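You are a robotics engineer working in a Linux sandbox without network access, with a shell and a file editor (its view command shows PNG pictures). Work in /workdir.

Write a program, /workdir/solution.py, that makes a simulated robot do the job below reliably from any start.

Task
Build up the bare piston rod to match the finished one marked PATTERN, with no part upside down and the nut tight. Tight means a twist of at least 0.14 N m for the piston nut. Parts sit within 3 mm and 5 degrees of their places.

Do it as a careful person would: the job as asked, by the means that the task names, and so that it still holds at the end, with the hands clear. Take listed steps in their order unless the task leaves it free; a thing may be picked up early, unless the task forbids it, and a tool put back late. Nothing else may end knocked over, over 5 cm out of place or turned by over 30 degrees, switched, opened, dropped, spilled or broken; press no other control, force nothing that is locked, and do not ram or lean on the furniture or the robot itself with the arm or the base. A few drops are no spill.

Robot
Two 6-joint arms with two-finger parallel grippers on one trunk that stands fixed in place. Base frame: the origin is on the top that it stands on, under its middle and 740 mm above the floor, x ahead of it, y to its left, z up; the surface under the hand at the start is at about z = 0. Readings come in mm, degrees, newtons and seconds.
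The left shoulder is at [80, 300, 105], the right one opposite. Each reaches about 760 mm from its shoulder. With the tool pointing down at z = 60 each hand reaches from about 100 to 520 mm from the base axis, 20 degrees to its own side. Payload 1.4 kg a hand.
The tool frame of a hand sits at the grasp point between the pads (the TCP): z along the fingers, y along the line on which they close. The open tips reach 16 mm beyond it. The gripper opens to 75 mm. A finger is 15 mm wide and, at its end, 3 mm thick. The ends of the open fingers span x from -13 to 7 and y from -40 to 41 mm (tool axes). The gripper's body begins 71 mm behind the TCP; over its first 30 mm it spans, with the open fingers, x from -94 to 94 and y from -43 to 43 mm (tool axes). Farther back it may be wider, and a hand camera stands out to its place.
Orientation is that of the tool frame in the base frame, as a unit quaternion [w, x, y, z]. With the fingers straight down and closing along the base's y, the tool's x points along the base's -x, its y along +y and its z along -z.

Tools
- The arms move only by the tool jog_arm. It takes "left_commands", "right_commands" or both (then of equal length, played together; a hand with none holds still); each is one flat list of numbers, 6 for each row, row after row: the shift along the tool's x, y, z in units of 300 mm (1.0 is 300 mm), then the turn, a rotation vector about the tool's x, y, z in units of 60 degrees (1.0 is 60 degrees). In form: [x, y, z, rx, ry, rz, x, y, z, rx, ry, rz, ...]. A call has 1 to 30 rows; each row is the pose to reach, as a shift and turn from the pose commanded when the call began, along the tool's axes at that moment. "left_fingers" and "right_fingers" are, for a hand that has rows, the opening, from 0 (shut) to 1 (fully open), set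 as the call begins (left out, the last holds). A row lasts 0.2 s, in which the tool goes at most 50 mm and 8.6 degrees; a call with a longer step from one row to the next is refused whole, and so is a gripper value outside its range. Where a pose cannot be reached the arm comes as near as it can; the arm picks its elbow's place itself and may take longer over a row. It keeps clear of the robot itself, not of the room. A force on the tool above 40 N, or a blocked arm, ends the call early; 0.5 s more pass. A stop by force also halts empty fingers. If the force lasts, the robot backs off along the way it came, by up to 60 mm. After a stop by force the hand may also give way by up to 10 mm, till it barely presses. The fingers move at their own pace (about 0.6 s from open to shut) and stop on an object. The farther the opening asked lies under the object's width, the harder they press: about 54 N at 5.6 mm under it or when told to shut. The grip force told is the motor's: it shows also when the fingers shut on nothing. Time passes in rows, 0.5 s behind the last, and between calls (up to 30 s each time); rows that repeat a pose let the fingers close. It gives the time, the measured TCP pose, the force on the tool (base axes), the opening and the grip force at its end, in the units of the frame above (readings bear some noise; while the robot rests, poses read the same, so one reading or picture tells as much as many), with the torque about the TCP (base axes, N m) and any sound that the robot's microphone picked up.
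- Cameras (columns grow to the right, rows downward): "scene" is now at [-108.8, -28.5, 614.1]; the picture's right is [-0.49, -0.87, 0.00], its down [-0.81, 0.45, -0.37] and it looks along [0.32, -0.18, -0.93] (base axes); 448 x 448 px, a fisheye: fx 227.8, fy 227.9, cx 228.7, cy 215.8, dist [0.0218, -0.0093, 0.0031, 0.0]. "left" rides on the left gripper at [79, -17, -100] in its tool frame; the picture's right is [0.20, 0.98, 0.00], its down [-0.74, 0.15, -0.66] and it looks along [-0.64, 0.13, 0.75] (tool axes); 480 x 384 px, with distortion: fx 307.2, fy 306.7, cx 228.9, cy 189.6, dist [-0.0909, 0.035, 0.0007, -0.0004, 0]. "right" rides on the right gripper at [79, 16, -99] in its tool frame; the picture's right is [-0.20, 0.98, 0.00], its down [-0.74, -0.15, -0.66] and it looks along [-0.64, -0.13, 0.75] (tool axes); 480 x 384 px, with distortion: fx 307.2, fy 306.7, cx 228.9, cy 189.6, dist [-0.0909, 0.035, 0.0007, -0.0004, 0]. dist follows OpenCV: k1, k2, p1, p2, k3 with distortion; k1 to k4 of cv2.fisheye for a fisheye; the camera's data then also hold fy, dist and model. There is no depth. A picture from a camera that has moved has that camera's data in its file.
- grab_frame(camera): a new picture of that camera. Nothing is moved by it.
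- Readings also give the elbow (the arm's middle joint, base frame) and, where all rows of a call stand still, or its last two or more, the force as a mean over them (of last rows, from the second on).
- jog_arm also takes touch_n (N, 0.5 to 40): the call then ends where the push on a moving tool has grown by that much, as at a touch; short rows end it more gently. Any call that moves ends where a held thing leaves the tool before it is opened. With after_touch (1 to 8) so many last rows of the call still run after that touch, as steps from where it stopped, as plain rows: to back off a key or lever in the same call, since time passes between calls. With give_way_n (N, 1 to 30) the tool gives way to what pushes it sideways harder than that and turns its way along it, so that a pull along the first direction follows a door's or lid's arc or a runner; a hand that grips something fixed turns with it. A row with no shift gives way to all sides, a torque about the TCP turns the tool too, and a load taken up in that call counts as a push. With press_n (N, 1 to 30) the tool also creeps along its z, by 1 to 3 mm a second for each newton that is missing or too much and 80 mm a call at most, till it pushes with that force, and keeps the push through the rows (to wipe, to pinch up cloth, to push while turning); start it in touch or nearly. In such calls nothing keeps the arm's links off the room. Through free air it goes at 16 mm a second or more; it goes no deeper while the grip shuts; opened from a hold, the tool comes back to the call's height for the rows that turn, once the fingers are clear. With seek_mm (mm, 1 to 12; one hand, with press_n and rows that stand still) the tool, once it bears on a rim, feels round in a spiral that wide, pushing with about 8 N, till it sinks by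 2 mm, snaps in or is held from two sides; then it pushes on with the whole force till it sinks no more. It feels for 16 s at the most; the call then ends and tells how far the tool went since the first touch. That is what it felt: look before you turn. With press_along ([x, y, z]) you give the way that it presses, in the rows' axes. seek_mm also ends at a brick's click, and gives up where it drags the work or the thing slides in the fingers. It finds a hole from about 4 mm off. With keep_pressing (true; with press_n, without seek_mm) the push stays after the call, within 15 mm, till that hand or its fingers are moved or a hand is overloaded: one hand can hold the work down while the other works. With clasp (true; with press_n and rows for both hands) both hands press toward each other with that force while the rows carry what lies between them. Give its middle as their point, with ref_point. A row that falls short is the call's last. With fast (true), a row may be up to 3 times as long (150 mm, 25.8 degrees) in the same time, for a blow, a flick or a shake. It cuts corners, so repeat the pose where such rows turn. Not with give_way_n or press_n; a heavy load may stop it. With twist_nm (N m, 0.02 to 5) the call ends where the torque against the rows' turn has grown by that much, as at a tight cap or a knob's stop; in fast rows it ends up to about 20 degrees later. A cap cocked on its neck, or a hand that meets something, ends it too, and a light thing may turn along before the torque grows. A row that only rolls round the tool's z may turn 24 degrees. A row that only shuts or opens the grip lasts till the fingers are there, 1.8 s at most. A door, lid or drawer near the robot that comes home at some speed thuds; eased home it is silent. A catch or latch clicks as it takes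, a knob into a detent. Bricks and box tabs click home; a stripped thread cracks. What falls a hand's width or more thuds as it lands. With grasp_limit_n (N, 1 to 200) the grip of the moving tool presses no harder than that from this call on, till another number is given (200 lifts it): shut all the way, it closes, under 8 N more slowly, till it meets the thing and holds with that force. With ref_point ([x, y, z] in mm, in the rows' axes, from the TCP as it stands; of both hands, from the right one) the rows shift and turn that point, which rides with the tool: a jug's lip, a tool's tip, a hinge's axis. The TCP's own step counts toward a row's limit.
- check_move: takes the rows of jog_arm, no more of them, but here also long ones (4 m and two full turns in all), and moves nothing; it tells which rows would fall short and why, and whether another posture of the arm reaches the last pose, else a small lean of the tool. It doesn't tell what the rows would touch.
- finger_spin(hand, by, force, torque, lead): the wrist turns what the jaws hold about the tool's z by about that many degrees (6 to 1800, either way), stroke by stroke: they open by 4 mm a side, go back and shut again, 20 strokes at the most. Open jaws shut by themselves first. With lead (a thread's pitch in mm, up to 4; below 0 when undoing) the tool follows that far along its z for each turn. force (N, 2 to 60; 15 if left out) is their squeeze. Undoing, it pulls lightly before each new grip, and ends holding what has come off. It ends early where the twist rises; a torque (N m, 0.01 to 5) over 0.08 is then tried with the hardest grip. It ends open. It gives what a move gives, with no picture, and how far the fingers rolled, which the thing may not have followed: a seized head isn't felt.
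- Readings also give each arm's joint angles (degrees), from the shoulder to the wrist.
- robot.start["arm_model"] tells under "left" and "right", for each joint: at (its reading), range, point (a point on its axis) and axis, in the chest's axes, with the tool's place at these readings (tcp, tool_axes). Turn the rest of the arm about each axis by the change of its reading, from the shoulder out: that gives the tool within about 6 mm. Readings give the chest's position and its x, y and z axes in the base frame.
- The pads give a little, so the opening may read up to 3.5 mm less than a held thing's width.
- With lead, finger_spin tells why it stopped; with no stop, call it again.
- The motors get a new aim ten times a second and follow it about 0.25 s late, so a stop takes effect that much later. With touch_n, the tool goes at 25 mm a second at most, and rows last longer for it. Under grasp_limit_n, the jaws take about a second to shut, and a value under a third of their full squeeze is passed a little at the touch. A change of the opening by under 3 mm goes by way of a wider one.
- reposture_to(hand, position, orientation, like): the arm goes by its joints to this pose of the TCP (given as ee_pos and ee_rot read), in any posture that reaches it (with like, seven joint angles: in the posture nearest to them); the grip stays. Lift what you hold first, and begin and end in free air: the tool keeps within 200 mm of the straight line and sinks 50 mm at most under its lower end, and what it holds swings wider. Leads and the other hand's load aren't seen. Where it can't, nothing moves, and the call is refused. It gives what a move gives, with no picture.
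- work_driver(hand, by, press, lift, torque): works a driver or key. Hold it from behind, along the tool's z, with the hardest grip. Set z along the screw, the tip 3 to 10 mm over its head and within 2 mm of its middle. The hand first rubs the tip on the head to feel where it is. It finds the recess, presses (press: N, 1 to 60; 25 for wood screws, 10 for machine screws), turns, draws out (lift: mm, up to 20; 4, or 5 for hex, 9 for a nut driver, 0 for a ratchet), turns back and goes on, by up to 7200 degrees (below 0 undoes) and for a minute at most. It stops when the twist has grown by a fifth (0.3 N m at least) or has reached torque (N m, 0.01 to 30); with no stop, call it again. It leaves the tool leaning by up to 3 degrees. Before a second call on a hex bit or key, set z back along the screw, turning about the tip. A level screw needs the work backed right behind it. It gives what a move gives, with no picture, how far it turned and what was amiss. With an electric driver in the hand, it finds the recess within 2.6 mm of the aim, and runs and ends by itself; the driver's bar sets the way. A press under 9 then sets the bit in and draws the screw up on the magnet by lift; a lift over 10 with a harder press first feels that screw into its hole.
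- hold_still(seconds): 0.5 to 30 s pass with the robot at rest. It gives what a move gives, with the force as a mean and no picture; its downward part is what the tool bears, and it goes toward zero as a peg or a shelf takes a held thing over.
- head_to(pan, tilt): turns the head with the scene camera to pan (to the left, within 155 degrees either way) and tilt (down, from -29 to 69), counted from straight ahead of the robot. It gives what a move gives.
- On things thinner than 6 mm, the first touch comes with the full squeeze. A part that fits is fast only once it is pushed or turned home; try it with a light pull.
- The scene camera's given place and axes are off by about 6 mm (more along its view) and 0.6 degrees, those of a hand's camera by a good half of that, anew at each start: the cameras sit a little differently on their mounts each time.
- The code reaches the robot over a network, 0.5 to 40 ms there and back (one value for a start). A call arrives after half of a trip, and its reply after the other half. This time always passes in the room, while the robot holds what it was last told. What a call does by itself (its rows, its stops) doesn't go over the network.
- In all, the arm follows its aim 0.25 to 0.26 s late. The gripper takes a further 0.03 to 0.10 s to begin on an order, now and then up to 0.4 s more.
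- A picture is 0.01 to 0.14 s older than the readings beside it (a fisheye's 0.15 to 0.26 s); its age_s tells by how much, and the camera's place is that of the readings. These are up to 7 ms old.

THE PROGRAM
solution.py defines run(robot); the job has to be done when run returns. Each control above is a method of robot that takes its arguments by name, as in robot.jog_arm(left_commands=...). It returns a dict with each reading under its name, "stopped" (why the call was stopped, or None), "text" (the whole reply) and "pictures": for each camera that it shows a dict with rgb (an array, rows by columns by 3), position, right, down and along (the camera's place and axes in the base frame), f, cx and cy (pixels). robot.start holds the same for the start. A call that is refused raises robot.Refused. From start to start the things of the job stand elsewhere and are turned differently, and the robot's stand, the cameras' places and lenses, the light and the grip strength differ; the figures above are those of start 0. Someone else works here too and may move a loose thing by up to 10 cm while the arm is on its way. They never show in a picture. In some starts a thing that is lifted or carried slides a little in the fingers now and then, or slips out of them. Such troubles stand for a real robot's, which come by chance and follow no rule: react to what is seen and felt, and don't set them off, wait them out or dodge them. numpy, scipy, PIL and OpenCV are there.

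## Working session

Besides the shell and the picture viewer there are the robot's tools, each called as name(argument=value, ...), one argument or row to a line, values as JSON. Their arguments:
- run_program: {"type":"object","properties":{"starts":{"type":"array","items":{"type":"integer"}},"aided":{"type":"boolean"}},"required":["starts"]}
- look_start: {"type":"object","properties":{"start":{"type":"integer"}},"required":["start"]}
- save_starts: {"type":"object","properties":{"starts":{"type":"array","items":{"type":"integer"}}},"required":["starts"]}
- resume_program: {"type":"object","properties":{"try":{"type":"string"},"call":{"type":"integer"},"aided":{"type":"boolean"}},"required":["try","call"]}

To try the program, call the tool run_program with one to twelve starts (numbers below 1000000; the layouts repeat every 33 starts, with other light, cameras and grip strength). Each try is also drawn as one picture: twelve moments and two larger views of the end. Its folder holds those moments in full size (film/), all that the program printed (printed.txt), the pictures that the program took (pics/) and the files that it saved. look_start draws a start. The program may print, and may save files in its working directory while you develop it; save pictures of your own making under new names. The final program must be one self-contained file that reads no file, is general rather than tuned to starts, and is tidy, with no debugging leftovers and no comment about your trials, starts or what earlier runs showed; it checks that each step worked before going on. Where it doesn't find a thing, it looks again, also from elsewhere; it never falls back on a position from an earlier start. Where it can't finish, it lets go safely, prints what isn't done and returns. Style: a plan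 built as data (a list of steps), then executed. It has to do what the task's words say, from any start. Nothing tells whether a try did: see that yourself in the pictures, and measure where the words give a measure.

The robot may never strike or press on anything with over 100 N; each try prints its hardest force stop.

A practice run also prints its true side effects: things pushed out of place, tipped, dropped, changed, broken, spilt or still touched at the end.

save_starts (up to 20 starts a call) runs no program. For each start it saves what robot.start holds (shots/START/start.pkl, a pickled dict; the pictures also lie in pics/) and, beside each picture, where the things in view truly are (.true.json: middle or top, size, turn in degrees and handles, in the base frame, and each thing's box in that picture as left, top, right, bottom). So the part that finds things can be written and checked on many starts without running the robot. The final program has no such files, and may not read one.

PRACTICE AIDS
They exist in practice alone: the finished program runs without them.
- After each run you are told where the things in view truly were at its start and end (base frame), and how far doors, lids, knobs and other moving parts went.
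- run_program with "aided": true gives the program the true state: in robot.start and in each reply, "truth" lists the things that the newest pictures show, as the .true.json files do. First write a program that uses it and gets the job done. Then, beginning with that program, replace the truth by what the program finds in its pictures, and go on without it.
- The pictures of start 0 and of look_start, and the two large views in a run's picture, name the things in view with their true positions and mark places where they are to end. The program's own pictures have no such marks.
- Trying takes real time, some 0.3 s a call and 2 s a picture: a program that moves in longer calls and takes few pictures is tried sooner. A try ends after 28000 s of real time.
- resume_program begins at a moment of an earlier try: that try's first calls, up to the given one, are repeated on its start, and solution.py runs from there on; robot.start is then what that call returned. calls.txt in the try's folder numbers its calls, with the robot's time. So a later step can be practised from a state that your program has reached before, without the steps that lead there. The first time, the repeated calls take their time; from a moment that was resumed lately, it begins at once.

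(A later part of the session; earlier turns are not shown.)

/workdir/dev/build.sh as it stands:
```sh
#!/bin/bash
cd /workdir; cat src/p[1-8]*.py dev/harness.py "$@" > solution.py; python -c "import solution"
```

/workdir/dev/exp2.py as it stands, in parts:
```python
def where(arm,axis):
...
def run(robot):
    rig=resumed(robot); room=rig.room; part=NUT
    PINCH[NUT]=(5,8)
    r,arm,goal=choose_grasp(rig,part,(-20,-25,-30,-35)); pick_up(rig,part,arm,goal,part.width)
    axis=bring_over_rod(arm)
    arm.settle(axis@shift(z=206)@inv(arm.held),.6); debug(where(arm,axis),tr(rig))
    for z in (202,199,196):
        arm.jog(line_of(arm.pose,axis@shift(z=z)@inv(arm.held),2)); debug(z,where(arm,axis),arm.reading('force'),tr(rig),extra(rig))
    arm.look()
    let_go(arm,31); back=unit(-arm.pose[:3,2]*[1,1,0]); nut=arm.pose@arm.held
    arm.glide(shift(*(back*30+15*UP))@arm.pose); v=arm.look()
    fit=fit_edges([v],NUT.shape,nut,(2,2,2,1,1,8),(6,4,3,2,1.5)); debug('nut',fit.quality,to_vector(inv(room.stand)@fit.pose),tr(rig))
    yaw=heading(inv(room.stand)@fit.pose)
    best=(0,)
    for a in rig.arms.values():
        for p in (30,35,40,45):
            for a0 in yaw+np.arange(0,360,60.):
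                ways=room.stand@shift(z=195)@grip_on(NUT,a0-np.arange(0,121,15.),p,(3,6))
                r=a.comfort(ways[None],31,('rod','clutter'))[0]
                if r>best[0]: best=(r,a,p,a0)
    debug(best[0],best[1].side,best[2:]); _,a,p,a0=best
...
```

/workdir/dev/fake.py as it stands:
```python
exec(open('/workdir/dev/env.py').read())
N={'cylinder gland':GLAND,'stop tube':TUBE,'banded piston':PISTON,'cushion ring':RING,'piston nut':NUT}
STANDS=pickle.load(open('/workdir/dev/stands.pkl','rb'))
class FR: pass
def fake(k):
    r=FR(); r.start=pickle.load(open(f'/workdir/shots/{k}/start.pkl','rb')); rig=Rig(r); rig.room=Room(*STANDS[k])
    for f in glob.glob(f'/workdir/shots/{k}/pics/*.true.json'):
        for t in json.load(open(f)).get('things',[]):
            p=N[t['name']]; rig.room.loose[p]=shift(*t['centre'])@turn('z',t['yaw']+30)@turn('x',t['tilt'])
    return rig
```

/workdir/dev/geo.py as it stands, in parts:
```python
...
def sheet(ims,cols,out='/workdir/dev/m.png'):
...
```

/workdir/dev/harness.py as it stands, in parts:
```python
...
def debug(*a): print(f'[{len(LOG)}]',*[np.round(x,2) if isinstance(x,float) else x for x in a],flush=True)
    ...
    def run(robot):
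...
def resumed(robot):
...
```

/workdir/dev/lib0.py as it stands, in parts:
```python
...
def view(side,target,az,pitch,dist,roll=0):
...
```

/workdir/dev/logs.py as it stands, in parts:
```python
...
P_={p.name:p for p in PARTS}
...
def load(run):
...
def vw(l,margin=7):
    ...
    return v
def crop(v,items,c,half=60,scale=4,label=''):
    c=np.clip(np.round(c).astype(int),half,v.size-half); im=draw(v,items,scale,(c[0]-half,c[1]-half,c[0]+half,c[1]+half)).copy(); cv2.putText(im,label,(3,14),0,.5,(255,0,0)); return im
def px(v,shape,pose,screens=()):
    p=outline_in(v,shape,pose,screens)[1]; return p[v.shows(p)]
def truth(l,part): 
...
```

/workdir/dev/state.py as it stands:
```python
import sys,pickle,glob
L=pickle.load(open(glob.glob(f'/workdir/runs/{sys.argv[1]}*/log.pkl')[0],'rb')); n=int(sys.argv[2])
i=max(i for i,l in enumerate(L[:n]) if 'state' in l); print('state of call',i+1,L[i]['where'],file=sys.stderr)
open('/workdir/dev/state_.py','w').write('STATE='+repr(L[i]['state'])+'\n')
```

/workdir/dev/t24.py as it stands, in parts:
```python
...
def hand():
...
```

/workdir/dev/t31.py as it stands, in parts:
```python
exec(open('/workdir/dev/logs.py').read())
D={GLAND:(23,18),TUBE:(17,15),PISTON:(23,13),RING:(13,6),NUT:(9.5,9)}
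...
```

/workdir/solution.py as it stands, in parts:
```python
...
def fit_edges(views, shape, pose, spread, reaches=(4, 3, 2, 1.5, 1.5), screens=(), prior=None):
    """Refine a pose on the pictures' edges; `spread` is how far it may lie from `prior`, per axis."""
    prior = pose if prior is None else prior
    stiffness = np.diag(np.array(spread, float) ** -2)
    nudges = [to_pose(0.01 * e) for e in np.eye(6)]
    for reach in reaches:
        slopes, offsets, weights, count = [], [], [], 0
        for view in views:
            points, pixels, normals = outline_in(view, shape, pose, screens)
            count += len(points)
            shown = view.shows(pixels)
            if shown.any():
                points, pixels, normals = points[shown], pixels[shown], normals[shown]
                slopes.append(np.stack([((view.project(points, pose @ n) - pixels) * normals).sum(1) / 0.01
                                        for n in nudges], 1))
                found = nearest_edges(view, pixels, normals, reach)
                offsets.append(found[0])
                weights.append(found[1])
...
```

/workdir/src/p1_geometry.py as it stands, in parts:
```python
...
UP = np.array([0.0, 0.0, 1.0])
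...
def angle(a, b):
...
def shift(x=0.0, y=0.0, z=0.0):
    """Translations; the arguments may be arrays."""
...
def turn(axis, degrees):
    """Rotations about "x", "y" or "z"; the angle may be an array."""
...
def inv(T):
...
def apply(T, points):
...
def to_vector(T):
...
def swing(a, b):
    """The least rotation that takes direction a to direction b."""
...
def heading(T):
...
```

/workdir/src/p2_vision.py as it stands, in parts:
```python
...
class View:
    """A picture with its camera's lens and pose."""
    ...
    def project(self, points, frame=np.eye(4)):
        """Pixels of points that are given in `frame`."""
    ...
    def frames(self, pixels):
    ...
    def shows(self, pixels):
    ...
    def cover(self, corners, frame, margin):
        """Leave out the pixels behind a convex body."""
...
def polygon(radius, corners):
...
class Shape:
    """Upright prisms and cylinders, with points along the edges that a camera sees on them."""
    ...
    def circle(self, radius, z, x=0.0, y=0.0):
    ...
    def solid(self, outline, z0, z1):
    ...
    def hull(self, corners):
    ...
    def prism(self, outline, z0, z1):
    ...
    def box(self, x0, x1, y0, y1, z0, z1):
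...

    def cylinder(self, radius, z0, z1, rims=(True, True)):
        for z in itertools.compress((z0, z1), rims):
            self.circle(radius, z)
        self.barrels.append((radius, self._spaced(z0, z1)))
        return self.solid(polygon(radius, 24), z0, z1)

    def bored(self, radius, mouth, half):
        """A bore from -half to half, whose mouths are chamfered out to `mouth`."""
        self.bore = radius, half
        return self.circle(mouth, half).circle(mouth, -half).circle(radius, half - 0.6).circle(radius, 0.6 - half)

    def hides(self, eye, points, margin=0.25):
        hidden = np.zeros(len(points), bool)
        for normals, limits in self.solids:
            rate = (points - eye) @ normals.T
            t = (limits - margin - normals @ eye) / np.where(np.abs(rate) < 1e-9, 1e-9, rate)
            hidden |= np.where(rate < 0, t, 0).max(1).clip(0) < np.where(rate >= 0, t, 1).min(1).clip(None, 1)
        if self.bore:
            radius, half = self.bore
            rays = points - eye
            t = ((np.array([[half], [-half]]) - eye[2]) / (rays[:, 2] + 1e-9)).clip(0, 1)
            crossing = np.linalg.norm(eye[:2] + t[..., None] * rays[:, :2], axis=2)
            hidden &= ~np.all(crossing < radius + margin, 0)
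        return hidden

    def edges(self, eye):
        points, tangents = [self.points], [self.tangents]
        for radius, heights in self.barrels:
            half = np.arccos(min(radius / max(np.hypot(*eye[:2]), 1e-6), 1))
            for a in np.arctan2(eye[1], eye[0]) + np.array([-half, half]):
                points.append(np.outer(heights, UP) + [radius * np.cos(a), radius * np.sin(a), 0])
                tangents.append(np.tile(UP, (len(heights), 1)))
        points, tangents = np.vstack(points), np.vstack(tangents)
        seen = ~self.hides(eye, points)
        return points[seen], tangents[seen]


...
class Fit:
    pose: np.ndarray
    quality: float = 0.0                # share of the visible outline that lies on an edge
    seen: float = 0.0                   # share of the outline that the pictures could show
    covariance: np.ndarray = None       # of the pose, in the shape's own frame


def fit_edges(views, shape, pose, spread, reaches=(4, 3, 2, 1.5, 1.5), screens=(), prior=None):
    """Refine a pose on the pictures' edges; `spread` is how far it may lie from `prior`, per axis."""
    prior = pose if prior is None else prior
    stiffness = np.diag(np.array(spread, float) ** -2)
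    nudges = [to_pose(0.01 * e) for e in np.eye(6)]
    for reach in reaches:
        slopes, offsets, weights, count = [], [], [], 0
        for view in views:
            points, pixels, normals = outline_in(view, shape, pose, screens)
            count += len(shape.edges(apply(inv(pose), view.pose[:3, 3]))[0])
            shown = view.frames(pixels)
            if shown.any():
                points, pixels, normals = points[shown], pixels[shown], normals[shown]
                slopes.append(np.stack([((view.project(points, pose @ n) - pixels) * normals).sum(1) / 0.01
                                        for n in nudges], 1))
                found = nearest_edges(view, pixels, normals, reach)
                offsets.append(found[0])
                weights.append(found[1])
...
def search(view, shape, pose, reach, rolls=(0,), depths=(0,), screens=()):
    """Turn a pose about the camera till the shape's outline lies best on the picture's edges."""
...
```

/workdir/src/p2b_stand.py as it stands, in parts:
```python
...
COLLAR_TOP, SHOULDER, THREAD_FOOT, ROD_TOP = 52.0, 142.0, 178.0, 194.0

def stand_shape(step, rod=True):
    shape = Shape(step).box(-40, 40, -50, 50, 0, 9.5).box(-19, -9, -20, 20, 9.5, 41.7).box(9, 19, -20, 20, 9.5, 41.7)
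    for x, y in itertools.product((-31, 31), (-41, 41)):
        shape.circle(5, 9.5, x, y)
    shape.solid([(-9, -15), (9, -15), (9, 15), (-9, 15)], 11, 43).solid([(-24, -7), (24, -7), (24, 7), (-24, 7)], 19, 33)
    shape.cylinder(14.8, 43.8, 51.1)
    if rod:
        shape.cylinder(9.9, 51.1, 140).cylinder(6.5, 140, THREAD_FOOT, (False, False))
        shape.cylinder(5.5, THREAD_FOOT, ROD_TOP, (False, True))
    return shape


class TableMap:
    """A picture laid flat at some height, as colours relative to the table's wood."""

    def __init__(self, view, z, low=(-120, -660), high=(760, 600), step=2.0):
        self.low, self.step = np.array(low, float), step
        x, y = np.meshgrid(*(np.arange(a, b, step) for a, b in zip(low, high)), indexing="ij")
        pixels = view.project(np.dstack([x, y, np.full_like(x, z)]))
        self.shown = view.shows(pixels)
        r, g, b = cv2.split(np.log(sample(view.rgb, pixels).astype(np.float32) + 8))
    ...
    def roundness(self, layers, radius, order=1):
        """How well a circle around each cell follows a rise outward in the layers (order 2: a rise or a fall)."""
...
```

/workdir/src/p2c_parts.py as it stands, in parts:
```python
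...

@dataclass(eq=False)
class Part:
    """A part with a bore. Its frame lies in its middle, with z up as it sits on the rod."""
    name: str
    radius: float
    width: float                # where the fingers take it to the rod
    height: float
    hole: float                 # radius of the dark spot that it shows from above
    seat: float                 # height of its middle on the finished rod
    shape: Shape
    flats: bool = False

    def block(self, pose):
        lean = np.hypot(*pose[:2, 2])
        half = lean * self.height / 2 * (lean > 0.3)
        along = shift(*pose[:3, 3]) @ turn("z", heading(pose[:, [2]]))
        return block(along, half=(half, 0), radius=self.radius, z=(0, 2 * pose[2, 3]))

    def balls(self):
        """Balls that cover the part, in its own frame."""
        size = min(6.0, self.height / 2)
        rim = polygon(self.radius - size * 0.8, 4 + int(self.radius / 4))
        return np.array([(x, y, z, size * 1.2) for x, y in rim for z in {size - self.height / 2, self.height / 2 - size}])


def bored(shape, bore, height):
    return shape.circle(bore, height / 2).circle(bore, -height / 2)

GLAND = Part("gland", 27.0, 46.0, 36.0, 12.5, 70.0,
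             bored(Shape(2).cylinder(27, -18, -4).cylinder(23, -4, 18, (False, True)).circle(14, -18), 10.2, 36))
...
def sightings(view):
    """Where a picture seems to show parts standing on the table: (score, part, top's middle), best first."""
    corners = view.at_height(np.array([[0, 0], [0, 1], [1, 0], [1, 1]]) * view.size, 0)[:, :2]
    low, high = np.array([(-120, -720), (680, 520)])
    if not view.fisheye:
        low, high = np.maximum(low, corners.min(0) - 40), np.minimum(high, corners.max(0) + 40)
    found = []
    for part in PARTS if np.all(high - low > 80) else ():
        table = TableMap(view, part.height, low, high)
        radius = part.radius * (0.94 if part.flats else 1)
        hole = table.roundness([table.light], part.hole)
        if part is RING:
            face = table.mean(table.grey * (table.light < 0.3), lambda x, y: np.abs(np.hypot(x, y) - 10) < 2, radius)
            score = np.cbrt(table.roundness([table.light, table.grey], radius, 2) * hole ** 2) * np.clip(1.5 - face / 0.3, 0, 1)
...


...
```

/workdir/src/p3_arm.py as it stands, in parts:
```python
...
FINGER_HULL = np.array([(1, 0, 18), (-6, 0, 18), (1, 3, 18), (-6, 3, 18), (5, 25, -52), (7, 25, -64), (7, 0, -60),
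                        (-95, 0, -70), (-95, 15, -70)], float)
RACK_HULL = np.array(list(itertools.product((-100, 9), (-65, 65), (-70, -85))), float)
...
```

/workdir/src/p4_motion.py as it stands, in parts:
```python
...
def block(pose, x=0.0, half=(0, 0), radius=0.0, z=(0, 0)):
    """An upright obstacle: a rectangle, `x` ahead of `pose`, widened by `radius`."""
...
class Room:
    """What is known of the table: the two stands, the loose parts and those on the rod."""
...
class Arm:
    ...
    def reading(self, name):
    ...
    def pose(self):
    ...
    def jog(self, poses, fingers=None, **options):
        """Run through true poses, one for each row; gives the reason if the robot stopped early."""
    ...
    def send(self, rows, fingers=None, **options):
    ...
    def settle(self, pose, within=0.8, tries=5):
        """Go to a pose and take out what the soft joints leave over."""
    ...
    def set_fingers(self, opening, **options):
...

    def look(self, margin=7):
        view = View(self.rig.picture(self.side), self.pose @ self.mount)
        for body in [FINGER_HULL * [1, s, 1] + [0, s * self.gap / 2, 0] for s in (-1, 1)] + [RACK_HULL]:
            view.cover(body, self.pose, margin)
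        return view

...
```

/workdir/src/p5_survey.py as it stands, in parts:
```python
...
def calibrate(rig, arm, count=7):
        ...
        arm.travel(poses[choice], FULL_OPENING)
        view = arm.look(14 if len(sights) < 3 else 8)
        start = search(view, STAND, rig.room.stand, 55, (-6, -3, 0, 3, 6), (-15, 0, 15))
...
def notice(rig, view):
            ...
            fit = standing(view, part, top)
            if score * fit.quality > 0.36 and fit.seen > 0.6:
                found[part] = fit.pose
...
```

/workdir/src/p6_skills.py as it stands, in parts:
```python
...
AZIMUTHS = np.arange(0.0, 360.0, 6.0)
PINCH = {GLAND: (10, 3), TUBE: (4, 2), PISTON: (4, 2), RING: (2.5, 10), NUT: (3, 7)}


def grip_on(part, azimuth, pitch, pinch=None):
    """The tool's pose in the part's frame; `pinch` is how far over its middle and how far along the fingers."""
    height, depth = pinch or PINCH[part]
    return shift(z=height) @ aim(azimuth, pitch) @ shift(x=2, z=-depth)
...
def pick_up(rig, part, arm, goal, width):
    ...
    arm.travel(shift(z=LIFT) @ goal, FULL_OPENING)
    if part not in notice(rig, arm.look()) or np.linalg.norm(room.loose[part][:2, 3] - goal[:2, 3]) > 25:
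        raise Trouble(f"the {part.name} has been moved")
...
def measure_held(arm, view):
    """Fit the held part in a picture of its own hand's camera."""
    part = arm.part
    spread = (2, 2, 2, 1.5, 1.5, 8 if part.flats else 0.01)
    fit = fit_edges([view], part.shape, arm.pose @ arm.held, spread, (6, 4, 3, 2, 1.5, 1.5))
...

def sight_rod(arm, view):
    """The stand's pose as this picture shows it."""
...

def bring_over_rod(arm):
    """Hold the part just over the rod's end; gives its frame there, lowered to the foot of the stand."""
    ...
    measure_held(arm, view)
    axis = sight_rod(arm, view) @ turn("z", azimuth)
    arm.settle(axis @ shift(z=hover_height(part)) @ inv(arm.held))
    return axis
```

```bash
cd /workdir && python - <<'EOF'
s=open('src/p2_vision.py').read()
s=s.replace('''    def cylinder(self, radius, z0, z1, rims=(True, True)):
        for z in itertools.compress((z0, z1), rims):
            self.circle(radius, z)''','''    def cylinder(self, radius, z0, z1, rims=(True, True), chamfer=0.0):
        for z in itertools.compress((z0, z1), rims):
            self.circle(radius - chamfer, z)''')
s=s.replace('def hides(self, eye, points, margin=0.25)','def hides(self, eye, points, margin=0.5)')
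s=s.replace('''    def bored(self, radius, mouth, half):
        """A bore from -half to half, whose mouths are chamfered out to `mouth`."""
        self.bore = radius, half
        return self.circle(mouth, half).circle(mouth, -half).circle(radius, half - 0.6).circle(radius, 0.6 - half)
''','''    def bored(self, radius, mouth, half):
        """A bore from -half to half. From each end, its near mouth shows with radius `mouth`, its far one bare."""
        self.bore = radius, mouth, half
        return self
''')
s=s.replace('''            radius, half = self.bore
            rays = points - eye
            t = ((np.array([[half], [-half]]) - eye[2]) / (rays[:, 2] + 1e-9)).clip(0, 1)
            crossing = np.linalg.norm(eye[:2] + t[..., None] * rays[:, :2], axis=2)
            hidden &= ~np.all(crossing < radius + margin, 0)''','''            radius, _, half = self.bore
            rays = points - eye
            t = ((np.array([[half], [-half]]) - eye[2]) / (rays[:, 2] + 1e-9)).clip(0, 1)
            hidden &= np.linalg.norm(eye[:2] + t[..., None] * rays[:, :2], axis=2).max(0) > radius + margin''')
s=s.replace('''        points, tangents = np.vstack(points), np.vstack(tangents)
        seen =''','''        if self.bore:
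            radius, mouth, half = self.bore
            ends = Shape(self.step).circle(mouth, np.copysign(half, eye[2])).circle(radius, np.copysign(half - 1, -eye[2]))
            points.append(ends.points)
            tangents.append(ends.tangents)
        points, tangents = np.vstack(points), np.vstack(tangents)
        seen =''')
s=s.replace('''            count += len(shape.edges(apply(inv(pose), view.pose[:3, 3]))[0])''','''            count += len(points)''')
s=s.replace("share of the outline that the pictures could show","share of the outline that lies in the pictures")
open('src/p2_vision.py','w').write(s)

s=open('src/p2c_parts.py').read()
a=s.index('@dataclass(eq=False)'); b=s.index('    def block(self')
s=s[:a]+'''class Part:
    """A part with a bore. Its frame lies in its middle, with z up as it sits on the rod."""

    def __init__(self, name, steps, bore, mouth, foot, pinch, flats=False, lines=()):
        """`steps` are (radius, height) from below; `foot` is the height of its lower face on the rod."""
        self.name, self.flats, self.pinch = name, flats, pinch
        self.height = sum(height for _, height in steps)
        self.radius = max(radius for radius, _ in steps)
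        self.width = 2 * steps[-1][0] * (np.cos(np.pi / 6) if flats else 1)
        self.hole = (bore + mouth) / 2
        self.seat = foot + self.height / 2
        levels = np.cumsum([0] + [height for _, height in steps]) - self.height / 2
        self.steps = [(radius, z0, z1) for (radius, _), z0, z1 in zip(steps, levels, levels[1:])]
        self.shape = self.added_to(Shape(1.2 if flats else 2), 0).bored(bore, mouth, self.height / 2)
        for radius, z in lines:
            self.shape.circle(radius, z)

    def added_to(self, shape, z):
        for index, (radius, z0, z1) in enumerate(self.steps):
            if self.flats:
                shape.prism(polygon(radius - 0.35, 6), z + z0, z + z1)
            else:
                shape.cylinder(radius, z + z0, z + z1, (index == 0, True), chamfer=0.4)
        return shape

'''+s[b:]
a=s.index('def bored('); b=s.index('PARTS =')
s=s[:a]+'''GLAND = Part("gland", [(27, 14), (23, 22)], 10.2, 11.6, foot=52, pinch=(10, 3), lines=[(14, -18)])
TUBE = Part("stop tube", [(17, 30)], 10.3, 10.3, foot=88, pinch=(6.5, 2))
PISTON = Part("piston", [(23, 26)], 6.8, 8.0, foot=142, pinch=(7, 2), lines=[(23, -4), (23, 4)])
RING = Part("cushion ring", [(13, 12)], 6.8, 7.4, foot=168, pinch=(5, 10))
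NUT = Part("nut", [(10.95, 18)], 6.0, 6.7, foot=180, pinch=(6, 7), flats=True)
'''+s[b:]
s=s.replace("hole = table.roundness([table.light], part.hole)","hole = table.roundness([table.light], part.hole + 1.5 * (part is GLAND))")
open('src/p2c_parts.py','w').write(s)

s=open('src/p2b_stand.py').read()
a=s.index('def stand_shape'); b=s.index('class TableMap')
s=s[:a]+'''def plate_shape(step):
    shape = Shape(step).box(-40, 40, -50, 50, 0, 9.5)
    for x, y in itertools.product((-31, 31), (-41, 41)):
        shape.circle(5, 9.5, x, y)
    return shape


def stand_shape(step, seated=()):
    shape = plate_shape(step).box(-19, -9, -20, 20, 9.5, 41.7).box(9, 19, -20, 20, 9.5, 41.7)
    shape.solid([(-9, -15), (9, -15), (9, 15), (-9, 15)], 11, 43).solid([(-24, -7), (24, -7), (24, 7), (-24, 7)], 19, 33)
    shape.cylinder(14.8, 43.8, 51.1).cylinder(9.9, 51.1, 140).cylinder(6.5, 140, THREAD_FOOT, (False, False))
    for part in seated:
        part.added_to(shape, part.seat)
    shape.step = step / 3
    return shape.cylinder(5.6, THREAD_FOOT, ROD_TOP, (False, True), chamfer=0.5)


'''+s[b:]
open('src/p2b_stand.py','w').write(s)

s=open('src/p4_motion.py').read()
s=s.replace('''        for body in [FINGER_HULL * [1, s, 1] + [0, s * self.gap / 2, 0] for s in (-1, 1)] + [RACK_HULL]:
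            view.cover(body, self.pose, margin)
        return view''','''        hand = Shape(1)
        for body in [FINGER_HULL * [1, s, 1] + [0, s * self.gap / 2, 0] for s in (-1, 1)] + [RACK_HULL]:
            view.cover(body, self.pose, 7)
            hand.hull(body)
        view.screens.append((hand, self.pose))
        return view''').replace('def look(self, margin=7)','def look(self)')
open('src/p4_motion.py','w').write(s)
s=open('src/p5_survey.py').read()
s=s.replace('arm.look(14 if len(sights) < 3 else 8)','arm.look()').replace("fit.seen > 0.6:","fit.seen > 0.8:")
open('src/p5_survey.py','w').write(s)

s=open('src/p6_skills.py').read()
s=s.replace('PINCH = {GLAND: (10, 3), TUBE: (4, 2), PISTON: (4, 2), RING: (2.5, 10), NUT: (3, 7)}\n','').replace('pinch or PINCH[part]','pinch or part.pinch')
a=s.index('def sight_rod'); b=s.index('def bring_over_rod')
s=s[:a]+'''def sight_rod(room, view, guess, screens=(), reach=16):
    """The stand's pose as this picture shows it: the rod's end and the plate are found first, each by itself."""
    whole = stand_shape(3, room.seated)
    head = Shape(1).cylinder(5.6, THREAD_FOOT, ROD_TOP, (False, True), chamfer=0.5)
    for part in set(room.seated) & {PISTON, RING}:
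        part.added_to(head, part.seat)
    top = apply(search(view, head, guess, reach, screens=screens), ROD_TOP * UP)
    foot = search(view, plate_shape(3), guess, reach, screens=[*screens, (whole, guess @ shift(z=12))])[:3, 3]
    start = shift(*top) @ swing(guess[:3, 2], top - foot) @ shift(*-guess[:3, 3]) @ guess @ shift(z=-ROD_TOP)
    return fit_edges([view], whole, start, (4, 4, 2, 1, 1, 1), (4, 3, 2, 1.5, 1.5), screens, prior=guess)


'''+s[b:]
open('src/p6_skills.py','w').write(s)

s=open('dev/logs.py').read()
a=s.index('def vw'); b=s.index('def crop')
s=s[:a]+'''def vw(l):
    v=View(l['pic'],l['tool']@l['mount']); hand=Shape(1)
    for body in [FINGER_HULL*[1,s,1]+[0,s*l['gap']/2,0] for s in(-1,1)]+[RACK_HULL]: v.cover(body,l['tool'],7); hand.hull(body)
    v.screens.append((hand,l['tool'])); return v
def room_of(l):
    d=l['state']; r=Room(np.array(d['stand']),np.array(d['pattern'])); r.loose={P_[n]:np.array(T) for n,T in d['loose'].items()}; r.seated=[P_[n] for n in d['seated']]; return r
'''+s[b:].replace('p[v.shows(p)]','p[v.frames(p)]')
open('dev/logs.py','w').write(s)
EOF
cat > dev/t32.py <<'EOF'
exec(open('/workdir/dev/logs.py').read())
ims=[]
for run,rod in(('010_start9',(330,25)),('010_start7',(380,75)),('010_start1',(330,25)),('012_start9',(330,25))):
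    L=load(run)
    for i,l in enumerate(L):
        if l.get('where') in('bring_over_rod','lower','run') and l['part']:
            p=P_[l['part']]; v=vw(l); T=l['tool']@l['held']; room=room_of(l)
            f=fit_edges([v],p.shape,T,(2.5,2.5,3,1.5,1.5,10 if p.flats else .01),(6,4,3,2,1.5,1.5))
            if f.pose[2,3]<190 and p is not NUT: continue
            g=sight_rod(room,v,room.stand,[(p.shape,f.pose)]); t=truth(l,p); rel=inv(g.pose)@f.pose
            e=g.pose[:3,:3].T@room.stand[:3,:3]; d=room.stand[:3,:3]@rel[:3,3]-(np.array(t['centre'])-[*rod,0])
            print(run[4:],i+1,l['where'][:5],p.name[:5].ljust(5),'q %.2f %.2f'%(f.quality,g.quality),'err',d,'tilt %.1f true %d'%(angle(rel[:3,2],UP),t['tilt']),'held',(inv(l['tool'])@f.pose)[:3,3],'top',to_vector(inv(room.stand@shift(z=194))@g.pose@shift(z=194))[:5])
            if run=='012_start9' or (run=='010_start7' and len(ims)<10): ims.append(crop(v,[(px(v,p.shape,f.pose),(255,0,0)),(px(v,stand_shape(3,room.seated),g.pose,[(p.shape,f.pose)]),(0,0,255))],v.project(T[:3,3])+[0,-20],90,2))
sheet(ims,4)
EOF
python dev/t32.py
```

```text
start9 74 bring gland q 0.84 0.70 err [-0.31  0.01 -1.33] tilt 3.7 true 3 held [-10.13   0.24  10.32] top [ 1.63 -0.71 -0.35  0.12 -0.03]
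start9 78 lower gland q 0.84 0.90 err [ 0.89 -0.14 -0.01] tilt 3.2 true 2 held [-10.2    0.25  10.43] top [-0.13  0.99 -0.47  0.33 -0.29]
start9 103 bring stop  q 0.76 0.73 err [-0.29  0.17  3.73] tilt 1.7 true 2 held [-2.22 -1.21  3.47] top [ 5.48  4.44 -0.57 -0.82  1.37]
start9 105 lower stop  q 0.76 0.64 err [-2.66  6.66  3.94] tilt 3.7 true 2 held [-2.15 -1.23  3.36] top [ 6.77 -1.12  0.17  1.04  1.93]
start9 134 bring pisto q 0.81 0.61 err [-0.67  0.41  1.49] tilt 0.7 true 1 held [-3.41  0.09  6.74] top [ 5.6  -1.63 -2.02  0.48  1.23]
start9 138 lower pisto q 0.78 0.62 err [ 0.89 -0.48  0.66] tilt 0.5 true 1 held [-3.37  0.07  6.75] top [ 3.86 -1.95 -0.71  0.44  0.93]
start9 160 bring cushi q 0.83 0.68 err [ 0.17  0.36 -0.18] tilt 0.1 true 1 held [-4.6   0.23 14.  ] top [ 2.9  -0.31 -0.05  0.62  0.98]
start9 165 lower cushi q 0.84 0.60 err [0.93 0.11 0.51] tilt 0.9 true 1 held [-3.44  0.59 12.55] top [ 3.73 -1.99  0.81  0.46  0.66]
start9 186 bring nut   q 0.79 0.75 err [0.35 1.03 0.03] tilt 1.4 true 3 held [-6.05 -0.18 11.23] top [ 5.18 -1.86 -1.68  0.51  0.99]
start9 191 lower nut   q 0.82 0.62 err [ 0.86  0.44 -1.44] tilt 1.9 true 2 held [-6.5  -0.26 11.85] top [ 3.79 -2.11 -1.96  0.42  1.12]
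start9 193 lower nut   q 0.79 0.62 err [ 0.12  0.43 -1.27] tilt 1.7 true 3 held [-6.43 -0.3  11.82] top [ 3.27 -1.76 -1.86  0.55  1.17]
start7 74 bring gland q 0.82 0.75 err [-2.82 -0.15  2.6 ] tilt 3.7 true 2 held [-12.48   0.34  11.51] top [ 3.52 -1.35 -0.29  0.25  0.43]
start7 79 lower gland q 0.83 0.89 err [-1.06 -1.08  2.01] tilt 0.4 true 1 held [-12.57   0.42  12.12] top [ 2.65 -1.61 -0.52 -0.08  0.62]
start7 101 bring stop  q 0.76 0.71 err [-0.41 -0.68  2.5 ] tilt 0.4 true 0 held [-2.43  0.48  2.62] top [ 3.49  2.49 -0.33 -0.57  0.62]
start7 104 lower stop  q 0.71 0.46 err [13.57  1.22  0.98] tilt 3.6 true 1 held [-2.34  0.43  2.39] top [-9.43  1.12  0.58 -0.22 -2.91]
start7 127 bring pisto q 0.68 0.71 err [-0.32 -1.89 -1.45] tilt 1.0 true 1 held [-5.63  0.79  5.94] top [ 3.61  2.54  0.86 -0.62  0.5 ]
start7 131 lower pisto q 0.75 0.78 err [-1.04 11.07 -1.76] tilt 5.0 true 2 held [-5.75  0.9   6.34] top [ 3.41 -8.28  0.68  2.77  0.61]
start7 155 bring cushi q 0.79 0.69 err [-1.1   0.34 -0.8 ] tilt 0.7 true 2 held [-6.78  0.91 14.2 ] top [-0.34 -1.09 -2.64  0.36 -0.23]
start7 158 lower cushi q 0.80 0.73 err [-0.58 -0.7   0.72] tilt 0.7 true 2 held [-4.83  0.5  11.86] top [-1.19 -1.62  0.11  0.24 -0.29]
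start7 182 bring nut   q 0.77 0.82 err [ 0.51 -1.08 -1.44] tilt 2.6 true 1 held [-6.17  1.25 12.35] top [ 3.69  2.22 -1.57 -0.52  0.72]
start7 184 lower nut   q 0.83 0.60 err [-0.35  0.22 -1.73] tilt 0.3 true 1 held [-5.91  0.77 12.42] top [ 3.31  1.71 -0.57 -0.33  0.74]
start7 186 lower nut   q 0.81 0.59 err [ 0.07  0.04 -0.5 ] tilt 0.5 true 1 held [-5.37  0.64 11.59] top [ 3.18  1.28 -1.04 -0.22  0.69]
start1 75 bring gland q 0.88 0.79 err [-1.29 -1.8   0.59] tilt 4.4 true 4 held [-11.06   0.15  10.76] top [ 4.88 -0.74 -0.79  0.12  0.64]
start1 81 lower gland q 0.84 0.49 err [-11.99  -3.69  -1.8 ] tilt 4.2 true 1 held [-11.12   0.11  10.8 ] top [12.55  2.32  0.86 -0.88  3.5 ]
start1 108 bring stop  q 0.77 0.69 err [-0.16 -1.37  5.81] tilt 0.9 true 1 held [-2.32 -0.3   3.28] top [ 3.29  1.15 -2.18 -0.24  0.31]
start1 112 lower stop  q 0.76 0.52 err [12.38  0.38  3.3 ] tilt 4.2 true 1 held [-2.21 -0.39  3.16] top [-9.48  0.81  0.26 -0.38 -2.93]
start9 17 bring nut   q 0.89 0.76 err [-0.18  1.02 -1.41] tilt 1.4 true 2 held [-4.25 -0.28 13.95] top [ 3.56 -0.05 -2.09  0.28  1.11]
start9 27 run nut   q 0.89 0.57 err [ 2.3   0.9  -4.46] tilt 0.9 true 2 held [-4.54 -0.35 14.51] top [ 2.28 -2.03  0.15  0.65  0.25]
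```

View /workdir/dev/m.png

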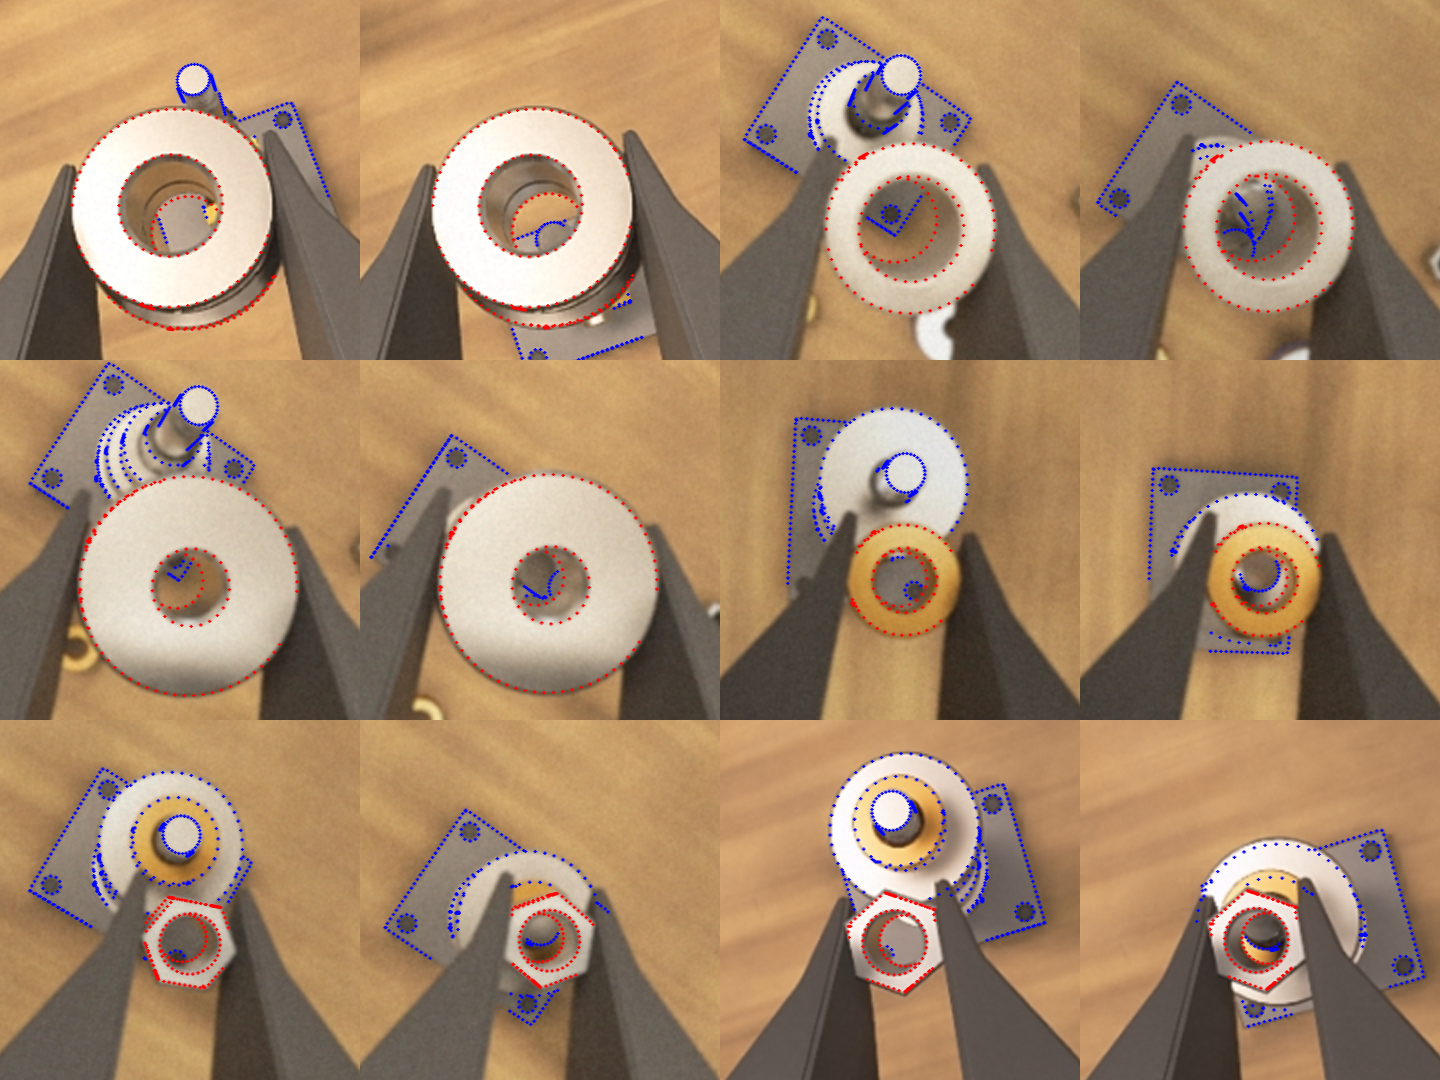

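```bash
cd /workdir && python - <<'EOF'
s=open('src/p2c_parts.py').read()
s=s.replace('pinch, flats=False, lines=()):','pinch, flats=False, lines=(), chamfer=0.4):').replace('self.name, self.flats, self.pinch = name, flats, pinch','self.name, self.flats, self.pinch, self.chamfer = name, flats, pinch, chamfer')
s=s.replace('polygon(radius - 0.35, 6)','polygon(radius - self.chamfer, 6)').replace('chamfer=0.4)\n        return shape','chamfer=self.chamfer)\n        return shape').replace('10.3, 10.3, foot=88, pinch=(6.5, 2))','10.4, 10.4, foot=88, pinch=(6.5, 2), chamfer=0)')
open('src/p2c_parts.py','w').write(s)
s=open('src/p6_skills.py').read()
s=s.replace("    axis = sight_rod(arm, view) @ turn(\"z\", azimuth)\n","""    fit = sight_rod(arm.rig.room, view, stand, [(part.shape, arm.pose @ arm.held)])
    debug("rod", round(fit.quality, 2), to_vector(inv(stand @ shift(z=ROD_TOP)) @ fit.pose @ shift(z=ROD_TOP)))
    axis = fit.pose @ turn("z", azimuth)
""").replace("    return axis\n","    return fit.pose, azimuth\n")
s=s.replace("spread = (2, 2, 2, 1.5, 1.5, 8 if","spread = (2.5, 2.5, 3, 1.5, 1.5, 10 if")
open('src/p6_skills.py','w').write(s)
s=open('dev/exp2.py').read()
s=s.replace("    PINCH[NUT]=(5,8)\n","").replace("axis=bring_over_rod(arm)","stand,az=bring_over_rod(arm); axis=stand@turn('z',az)")
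s=s.replace("""    for z in (202,199,196):""","""    v=arm.look(); measure_held(arm,v); f=fit_edges([v],stand_shape(3,room.seated),stand,(2,2,1,.5,.5,.5),(5,4,3,2,1.5),[(NUT.shape,arm.pose@arm.held)]); axis=f.pose@turn('z',az); debug('again',f.quality,where(arm,axis))
    arm.settle(axis@shift(z=206)@inv(arm.held),.5)
    for z in (202,199,196):""")
s=s.replace("v=arm.look()\n    arm.settle(G(a0,199)@shift(z=-20))","v=arm.look()\n    f=sight_rod(room,v,room.stand); debug('side',f.quality,to_vector(inv(room.stand@shift(z=194))@f.pose@shift(z=194))); room.stand=f.pose\n    arm.settle(G(a0,199)@shift(z=-20))")
s=s.replace("(3,6)","(6,6)")
open('dev/exp2.py','w').write(s)
EOF
dev/build.sh dev/state_.py dev/exp2.py
```

```text
(no output)
```

resume_program(
  try="010_start9",
  call=170,
  aided=true,
)

```text
start 9: the program ran to its end; ended at 448 s after 89 calls; force stops 0; side effects: none; picture: runs/013_start9/film.png
truly, at the start (base frame, mm): cylinder gland middle [216.0, 184.0, 18.0], turned -75.0 degrees; stop tube middle [239.0, 49.0, 15.0], turned 76.0 degrees; banded piston middle [465.0, 107.0, 13.0], turned 121.0 degrees; cushion ring middle [370.0, 140.0, 6.0], turned 84.0 degrees; piston nut middle [264.0, -54.0, 9.0], turned 36.0 degrees
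truly, at the end (base frame, mm): cylinder gland middle [330.0, 25.0, 70.0], turned 145.0 degrees; stop tube middle [330.0, 25.0, 103.0], turned 95.0 degrees; banded piston middle [330.0, 25.0, 155.0], turned 124.0 degrees; cushion ring middle [330.0, 25.0, 174.0], turned 87.0 degrees; piston nut middle [330.0, 25.0, 196.0], turned -99.0 degrees
[9] at grasp nut 0.73 [-0.2  2.4 -0.8 -0.2  0.2 -0. ] [ 0.  -0.6  0.1  0.2  0.   0.1] [-1.1, 0.0, 0.9]
[12] in hand nut 0.92 1.0 [-0.1 -0.   0.3  0.4 -0.2 -0.2] [-4.4 -0.  13.9] [ 0.6  0.  -0.8] 18.2
[15] in hand nut 0.9 1.0 [-0.2 -0.1  0.3  0.4 -0.1 -0.2] [-4.7 -0.1 14.2] [ 0.6  0.  -0.8] 18.2
[15] rod 0.73 [ 3.4  0.1 -2.1  0.4  1.1  0.8]
[21] [ -0.1   0.3 197.4   0.    0.1  -0.1] [([329.0, 27.0, 207.0], -96.0, 1, {})]
[22] in hand nut 0.91 1.0 [-0.3 -0.1  0.6 -0.4  0.2 -0.3] [-5.  -0.2 14.8] [ 0.6  0.  -0.8] 18.2
[22] again 0.66 [ -2.5   0.5 197.1  -0.5   0.1   0.3]
[25] 202 [  1.   -0.3 193.5   0.    0.1  -0.3] [0.4, 2.5, 1.1] [([330.0, 23.0, 203.0], -97.0, 0, {})] []
[26] 199 [ -1.2   0.1 190.3   0.1   0.    0.3] [2.3, 3.7, 3.5] [([330.0, 25.0, 199.0], -96.0, 0, {})] []
[27] 196 [ -0.2   0.5 189.2  -0.   -0.1   0.3] [-0.5, -1.3, -0.2] [([330.0, 25.0, 199.0], -96.0, 0, {})] []
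[31] nut 0.65 [  4.6  -0.5 196.6  -0.9   1.4 -70.1] [([330.0, 25.0, 199.0], -96.0, 0, {})]
[31] 15.73 right (45, np.float64(109.87329863824009))
[33] side 0.57 [ 3.3 -2.  -0.9 -0.3  0.1 -0. ]
[44] shut 18.5 [-1.7, -1.5, 0.1] [0.12, -0.01, 0.06] [([330.0, 25.0, 199.0], -98.0, 0, {})] []
[45] turned 18.2 [ 1.3 -1.3 -0.2 -0.1 -0.1 -0.6] [-1.9, -2.6, 0.2] [-6. 14.  5.] [([330.0, 25.0, 199.0], 142.0, 0, {})] []
[51] shut 18.2 [0.3, 0.2, 1.8] [-0.01, 0.03, 0.01] [([330.0, 25.0, 199.0], 141.0, 0, {})] []
[52] turned 18.2 [ 0.2 -1.6 -0.2  0.2 -0.1 -0.2] [-3.0, -3.9, 2.2] [ 15. -16.   2.] [([330.0, 25.0, 198.0], 21.0, 0, {})] []
[61] shut 18.2 [-1.4, 0.7, -0.1] [0.0, -0.05, 0.01] [([330.0, 25.0, 198.0], 21.0, 0, {})] []
[62] turned 18.2 [ 1.2 -1.2 -0.5 -0.1 -0.1 -0.3] [-2.0, -4.2, -0.5] [  8. -16.   5.] [([330.0, 25.0, 198.0], -100.0, 0, {})] []
[68] shut 18.2 [-2.9, -0.7, 0.7] [0.11, -0.26, 0.0] [([330.0, 25.0, 198.0], -100.0, 0, {})] []
[69] turned 18.2 [ 0.3 -1.6 -0.2 -0.7 -0.4 -0.6] [-3.0, -3.6, 3.7] [-1. 15.  6.] [([330.0, 25.0, 197.0], 141.0, 0, {})] []
[74] shut 18.2 [-0.1, -0.1, -0.8] [0.08, -0.08, -0.04] [([330.0, 25.0, 197.0], 140.0, 0, {})] []
[75] turned 18.2 [ 1.4 -1.2 -0.4 -0.2 -0.  -0.3] [-1.1, -2.6, 0.5] [-10.  27.   4.] [([330.0, 25.0, 197.0], 21.0, 0, {})] []
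[84] shut 18.0 [-0.1, -0.5, -0.1] [-0.02, 0.01, 0.01] [([330.0, 25.0, 197.0], 20.0, 0, {})] []
[85] turned 18.0 [ 1.1 -1.2 -0.5 -0.3 -0.3 -0.4] [-2.7, -4.2, 2.9] [ 1. 14.  2.] [([330.0, 25.0, 196.0], -99.0, 0, {})] []
calls 89 real 259
```

```bash
cd /workdir
python dev/state.py 013_start9 89; tail -2 runs/013_start9/calls.txt
cat > dev/exp3.py <<'EOF'
def tr(rig): return [(t['centre'][2],t['yaw']) for t in rig.state.get('truth',[]) if 'nut' in t['name']]
def extra(rig): return [l for l in rig.state['text'].split('\n') if not l.startswith(('left_','right_','chest','head','clock','left joints','right joints','truth'))]
@guarded
def run(robot):
    rig=resumed(robot); room=rig.room; arm=rig.arms['right']; a0=109.87; p=45
    G=lambda az,z:room.stand@shift(z=z)@grip_on(NUT,az,p,(6,6))
    def show(tag,az): debug(tag,arm.gap,arm.reading('grasp_force'),'lag %.1f'%heading(inv(room.stand)@arm.pose@inv(inv(room.stand)@G(az,z))),arm.reading('force'),'tz',arm.reading('torque')[2],tr(rig),extra(rig))
    z=196
    for k in range(12):
        arm.set_fingers(0); arm.jog(G(a0-np.arange(7.5,121,7.5),z-.5)); show(k,a0-120); z-=.5
        arm.set_fingers(31); arm.jog(G(a0-np.arange(120-7.5,-1,-7.5),z)); arm.settle(G(a0,z),1.5)
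    arm.look()
    for k in range(4):
        arm.set_fingers(0); base=arm.pose
        for s in range(1,21):
            arm.send([to_vector(inv(G(a0-6*s+6,z))@G(a0-6*s,z))/[300,300,300,60,60,60]]); show((k,s),a0-6*s) if k or s%4==0 else 0
            if abs(arm.reading('torque')[2])>1.2 or arm.gap>20: break
        else:
            arm.set_fingers(31); arm.jog(G(a0-np.arange(120-7.5,-1,-7.5),z)); arm.settle(G(a0,z),1.5); continue
        break
    arm.set_fingers(31); show('open',a0)
EOF
dev/build.sh dev/state_.py dev/exp3.py
```

```text
258 446.9 s jog_arm
259 447.6 s jog_arm
state of call 86 run
```

resume_program(
  try="013_start9",
  call=259,
  aided=true,
)

```text
start 9: the program ran to its end; ended at 581 s after 76 calls; force stops 0; side effects: rod cushion is still touched; picture: runs/014_start9/film.png
truly, at the start (base frame, mm): cylinder gland middle [216.0, 184.0, 18.0], turned -75.0 degrees; stop tube middle [239.0, 49.0, 15.0], turned 76.0 degrees; banded piston middle [465.0, 107.0, 13.0], turned 121.0 degrees; cushion ring middle [370.0, 140.0, 6.0], turned 84.0 degrees; piston nut middle [264.0, -54.0, 9.0], turned 36.0 degrees
truly, at the end (base frame, mm): cylinder gland middle [330.0, 25.0, 70.0], turned 145.0 degrees; stop tube middle [330.0, 25.0, 103.0], turned 95.0 degrees; banded piston middle [330.0, 25.0, 155.0], turned 122.0 degrees; cushion ring middle [330.0, 25.0, 174.0], turned 82.0 degrees; piston nut middle [330.0, 25.0, 189.0], turned -155.0 degrees
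[2] 0 18.0 58.7 lag 0.5 [-2.0, -3.3, 4.3] tz 0.04 [(195.0, 141.0)] []
[7] 1 18.2 59.0 lag 0.3 [-3.4, -3.4, 1.1] tz 0.01 [(195.0, 21.0)] []
[12] 2 18.2 59.1 lag 0.2 [-0.7, -3.9, 0.3] tz 0.06 [(194.0, -100.0)] []
[17] 3 18.2 58.7 lag 0.4 [-1.4, -2.5, 0.2] tz 0.06 [(194.0, 140.0)] []
[22] 4 18.2 58.6 lag 0.2 [0.0, 4.9, 2.8] tz 0.0 [(193.0, 20.0)] []
[27] 5 18.2 59.0 lag 0.5 [-0.6, -4.5, 0.3] tz 0.07 [(192.0, -100.0)] []
[32] 6 18.2 59.4 lag 0.6 [-2.2, -4.2, 0.8] tz 0.06 [(192.0, 141.0)] []
[37] 7 18.2 58.9 lag 0.7 [-1.2, -2.3, 0.6] tz 0.06 [(191.0, 21.0)] []
[42] 8 18.2 58.6 lag 0.8 [-1.1, -3.8, 0.3] tz 0.01 [(191.0, -99.0)] []
[47] 9 18.2 59.2 lag 0.3 [-1.3, -2.6, 1.5] tz 0.04 [(190.0, 140.0)] []
[52] 10 18.2 58.6 lag 0.4 [-1.2, -3.9, 0.2] tz 0.04 [(190.0, 20.0)] []
[57] 11 18.2 58.6 lag 0.9 [-1.8, -3.8, 0.0] tz 0.13 [(189.0, -99.0)] []
[66] (0, 4) 18.2 59.1 lag 2.4 [1.4, -2.1, 5.8] tz 0.51 [(189.0, -120.0)] []
[70] (0, 8) 18.5 58.9 lag 2.1 [0.5, -0.8, 7.0] tz 0.48 [(189.0, -143.0)] []
[74] (0, 12) 20.0 59.1 lag 3.5 [-2.3, -5.8, 4.5] tz 0.74 [(189.0, -154.0)] []
[76] open 30.5 0.6 lag -77.3 [-0.9, 0.5, 1.3] tz 0.04 [(189.0, -155.0)] []
calls 76 real 530
```

```bash
cd /workdir && python - <<'EOF'
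exec(open('/workdir/dev/logs.py').read())
L=load('014_start9')
for i in range(55,76):
    r=L[i]['r']; t=truth(L[i],NUT)
    print(i+1,r.get('right_finger_gap'),r.get('right_torque'),t and t['yaw'],[k for k in r if 'sound' in k or 'mean' in k])
print(L[73]['r']['text'][-700:])
print(L[73]['r']['truth'])
EOF
```

```text
56 18.2 [0.01, -0.19, -0.01] 20.0 ['left_mean force', 'right_mean force']
57 18.2 [0.05, -0.28, 0.13] -99.0 []
58 31.2 [0.02, -0.01, 0.04] -99.0 ['left_mean force', 'right_mean force']
59 31.2 [-0.05, 0.01, -0.08] -99.0 []
60 31.2 [-0.02, 0.03, 0.01] -99.0 []
61 None None -99.0 []
62 18.2 [0.04, -0.19, -0.02] -99.0 ['left_mean force', 'right_mean force']
63 18.2 [-0.28, -0.16, 0.09] -105.0 []
64 18.2 [0.12, 0.09, 0.36] -110.0 []
65 18.2 [-0.15, -0.17, 0.22] -115.0 []
66 18.2 [-0.15, 0.06, 0.51] -120.0 []
67 18.5 [0.02, -0.06, 0.35] -125.0 []
68 18.5 [-0.15, -0.02, 0.37] -131.0 []
69 18.5 [0.0, -0.08, 0.35] -137.0 []
70 18.5 [-0.28, 0.26, 0.48] -143.0 []
71 18.5 [0.18, 0.21, 0.48] -149.0 []
72 19.0 [-0.18, 0.55, 0.84] -151.0 []
73 19.5 [0.05, 0.45, 0.7] -153.0 []
74 20.0 [0.08, 0.17, 0.74] -154.0 []
75 20.5 [0.34, 0.44, 0.91] -155.0 []
76 30.5 [-0.02, 0.02, 0.04] -155.0 ['left_mean force', 'right_mean force']
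, 0.898, 0.105]
left_force: [0.1, -1.1, 0.0]
left_torque: [0.01, 0.0, -0.01]
left_finger_gap: 46.5
left_grasp_force: 0.0
left_joint angles: [-35.0, -28.6, 0.0, 99.8, 70.3, 91.1, 0.7]
left_elbow: [-27.1, 239.2, 337.3]
right_ee_pos: [317.9, 31.2, 212.9]
right_ee_rot: [0.383, -0.317, 0.853, 0.157]
right_force: [-2.3, -5.8, 4.5]
right_torque: [0.08, 0.17, 0.74]
right_finger_gap: 20.0
right_grasp_force: 59.1
right_joint angles: [54.7, -0.1, 0.0, 95.8, 36.0, 99.1, 9.9]
right_elbow: [71.0, -284.0, 369.1]
right joints allow a turn about the tool's z of: [100.0, -130.0]
chest position: [0.1, 0.1, 105.1]
chest axes: [[1.0, 0.0, 0.0001], [0.0, 1.0, 0.0], [-0.0001, 0.0, 1.0]]
head pan, tilt: [0.0, 62.0]
[{'name': 'stop tube', 'centre': [330.0, 25.0, 103.0], 'size': [34.0, 34.0, 30.0], 'yaw': 95.0, 'tilt': 0, 'foot_top_z': [88.0, 118.0]}, {'name': 'banded piston', 'centre': [330.0, 25.0, 155.0], 'size': [46.0, 46.0, 26.0], 'yaw': 123.0, 'tilt': 0, 'foot_top_z': [142.0, 168.0]}, {'name': 'cushion ring', 'centre': [330.0, 25.0, 174.0], 'size': [26.0, 26.0, 12.0], 'yaw': 83.0, 'tilt': 0, 'foot_top_z': [168.0, 180.0]}, {'name': 'piston nut', 'centre': [330.0, 25.0, 189.0], 'size': [19.0, 22.0, 18.0], 'yaw': -154.0, 'tilt': 0, 'foot_top_z': [180.0, 198.0]}]
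```

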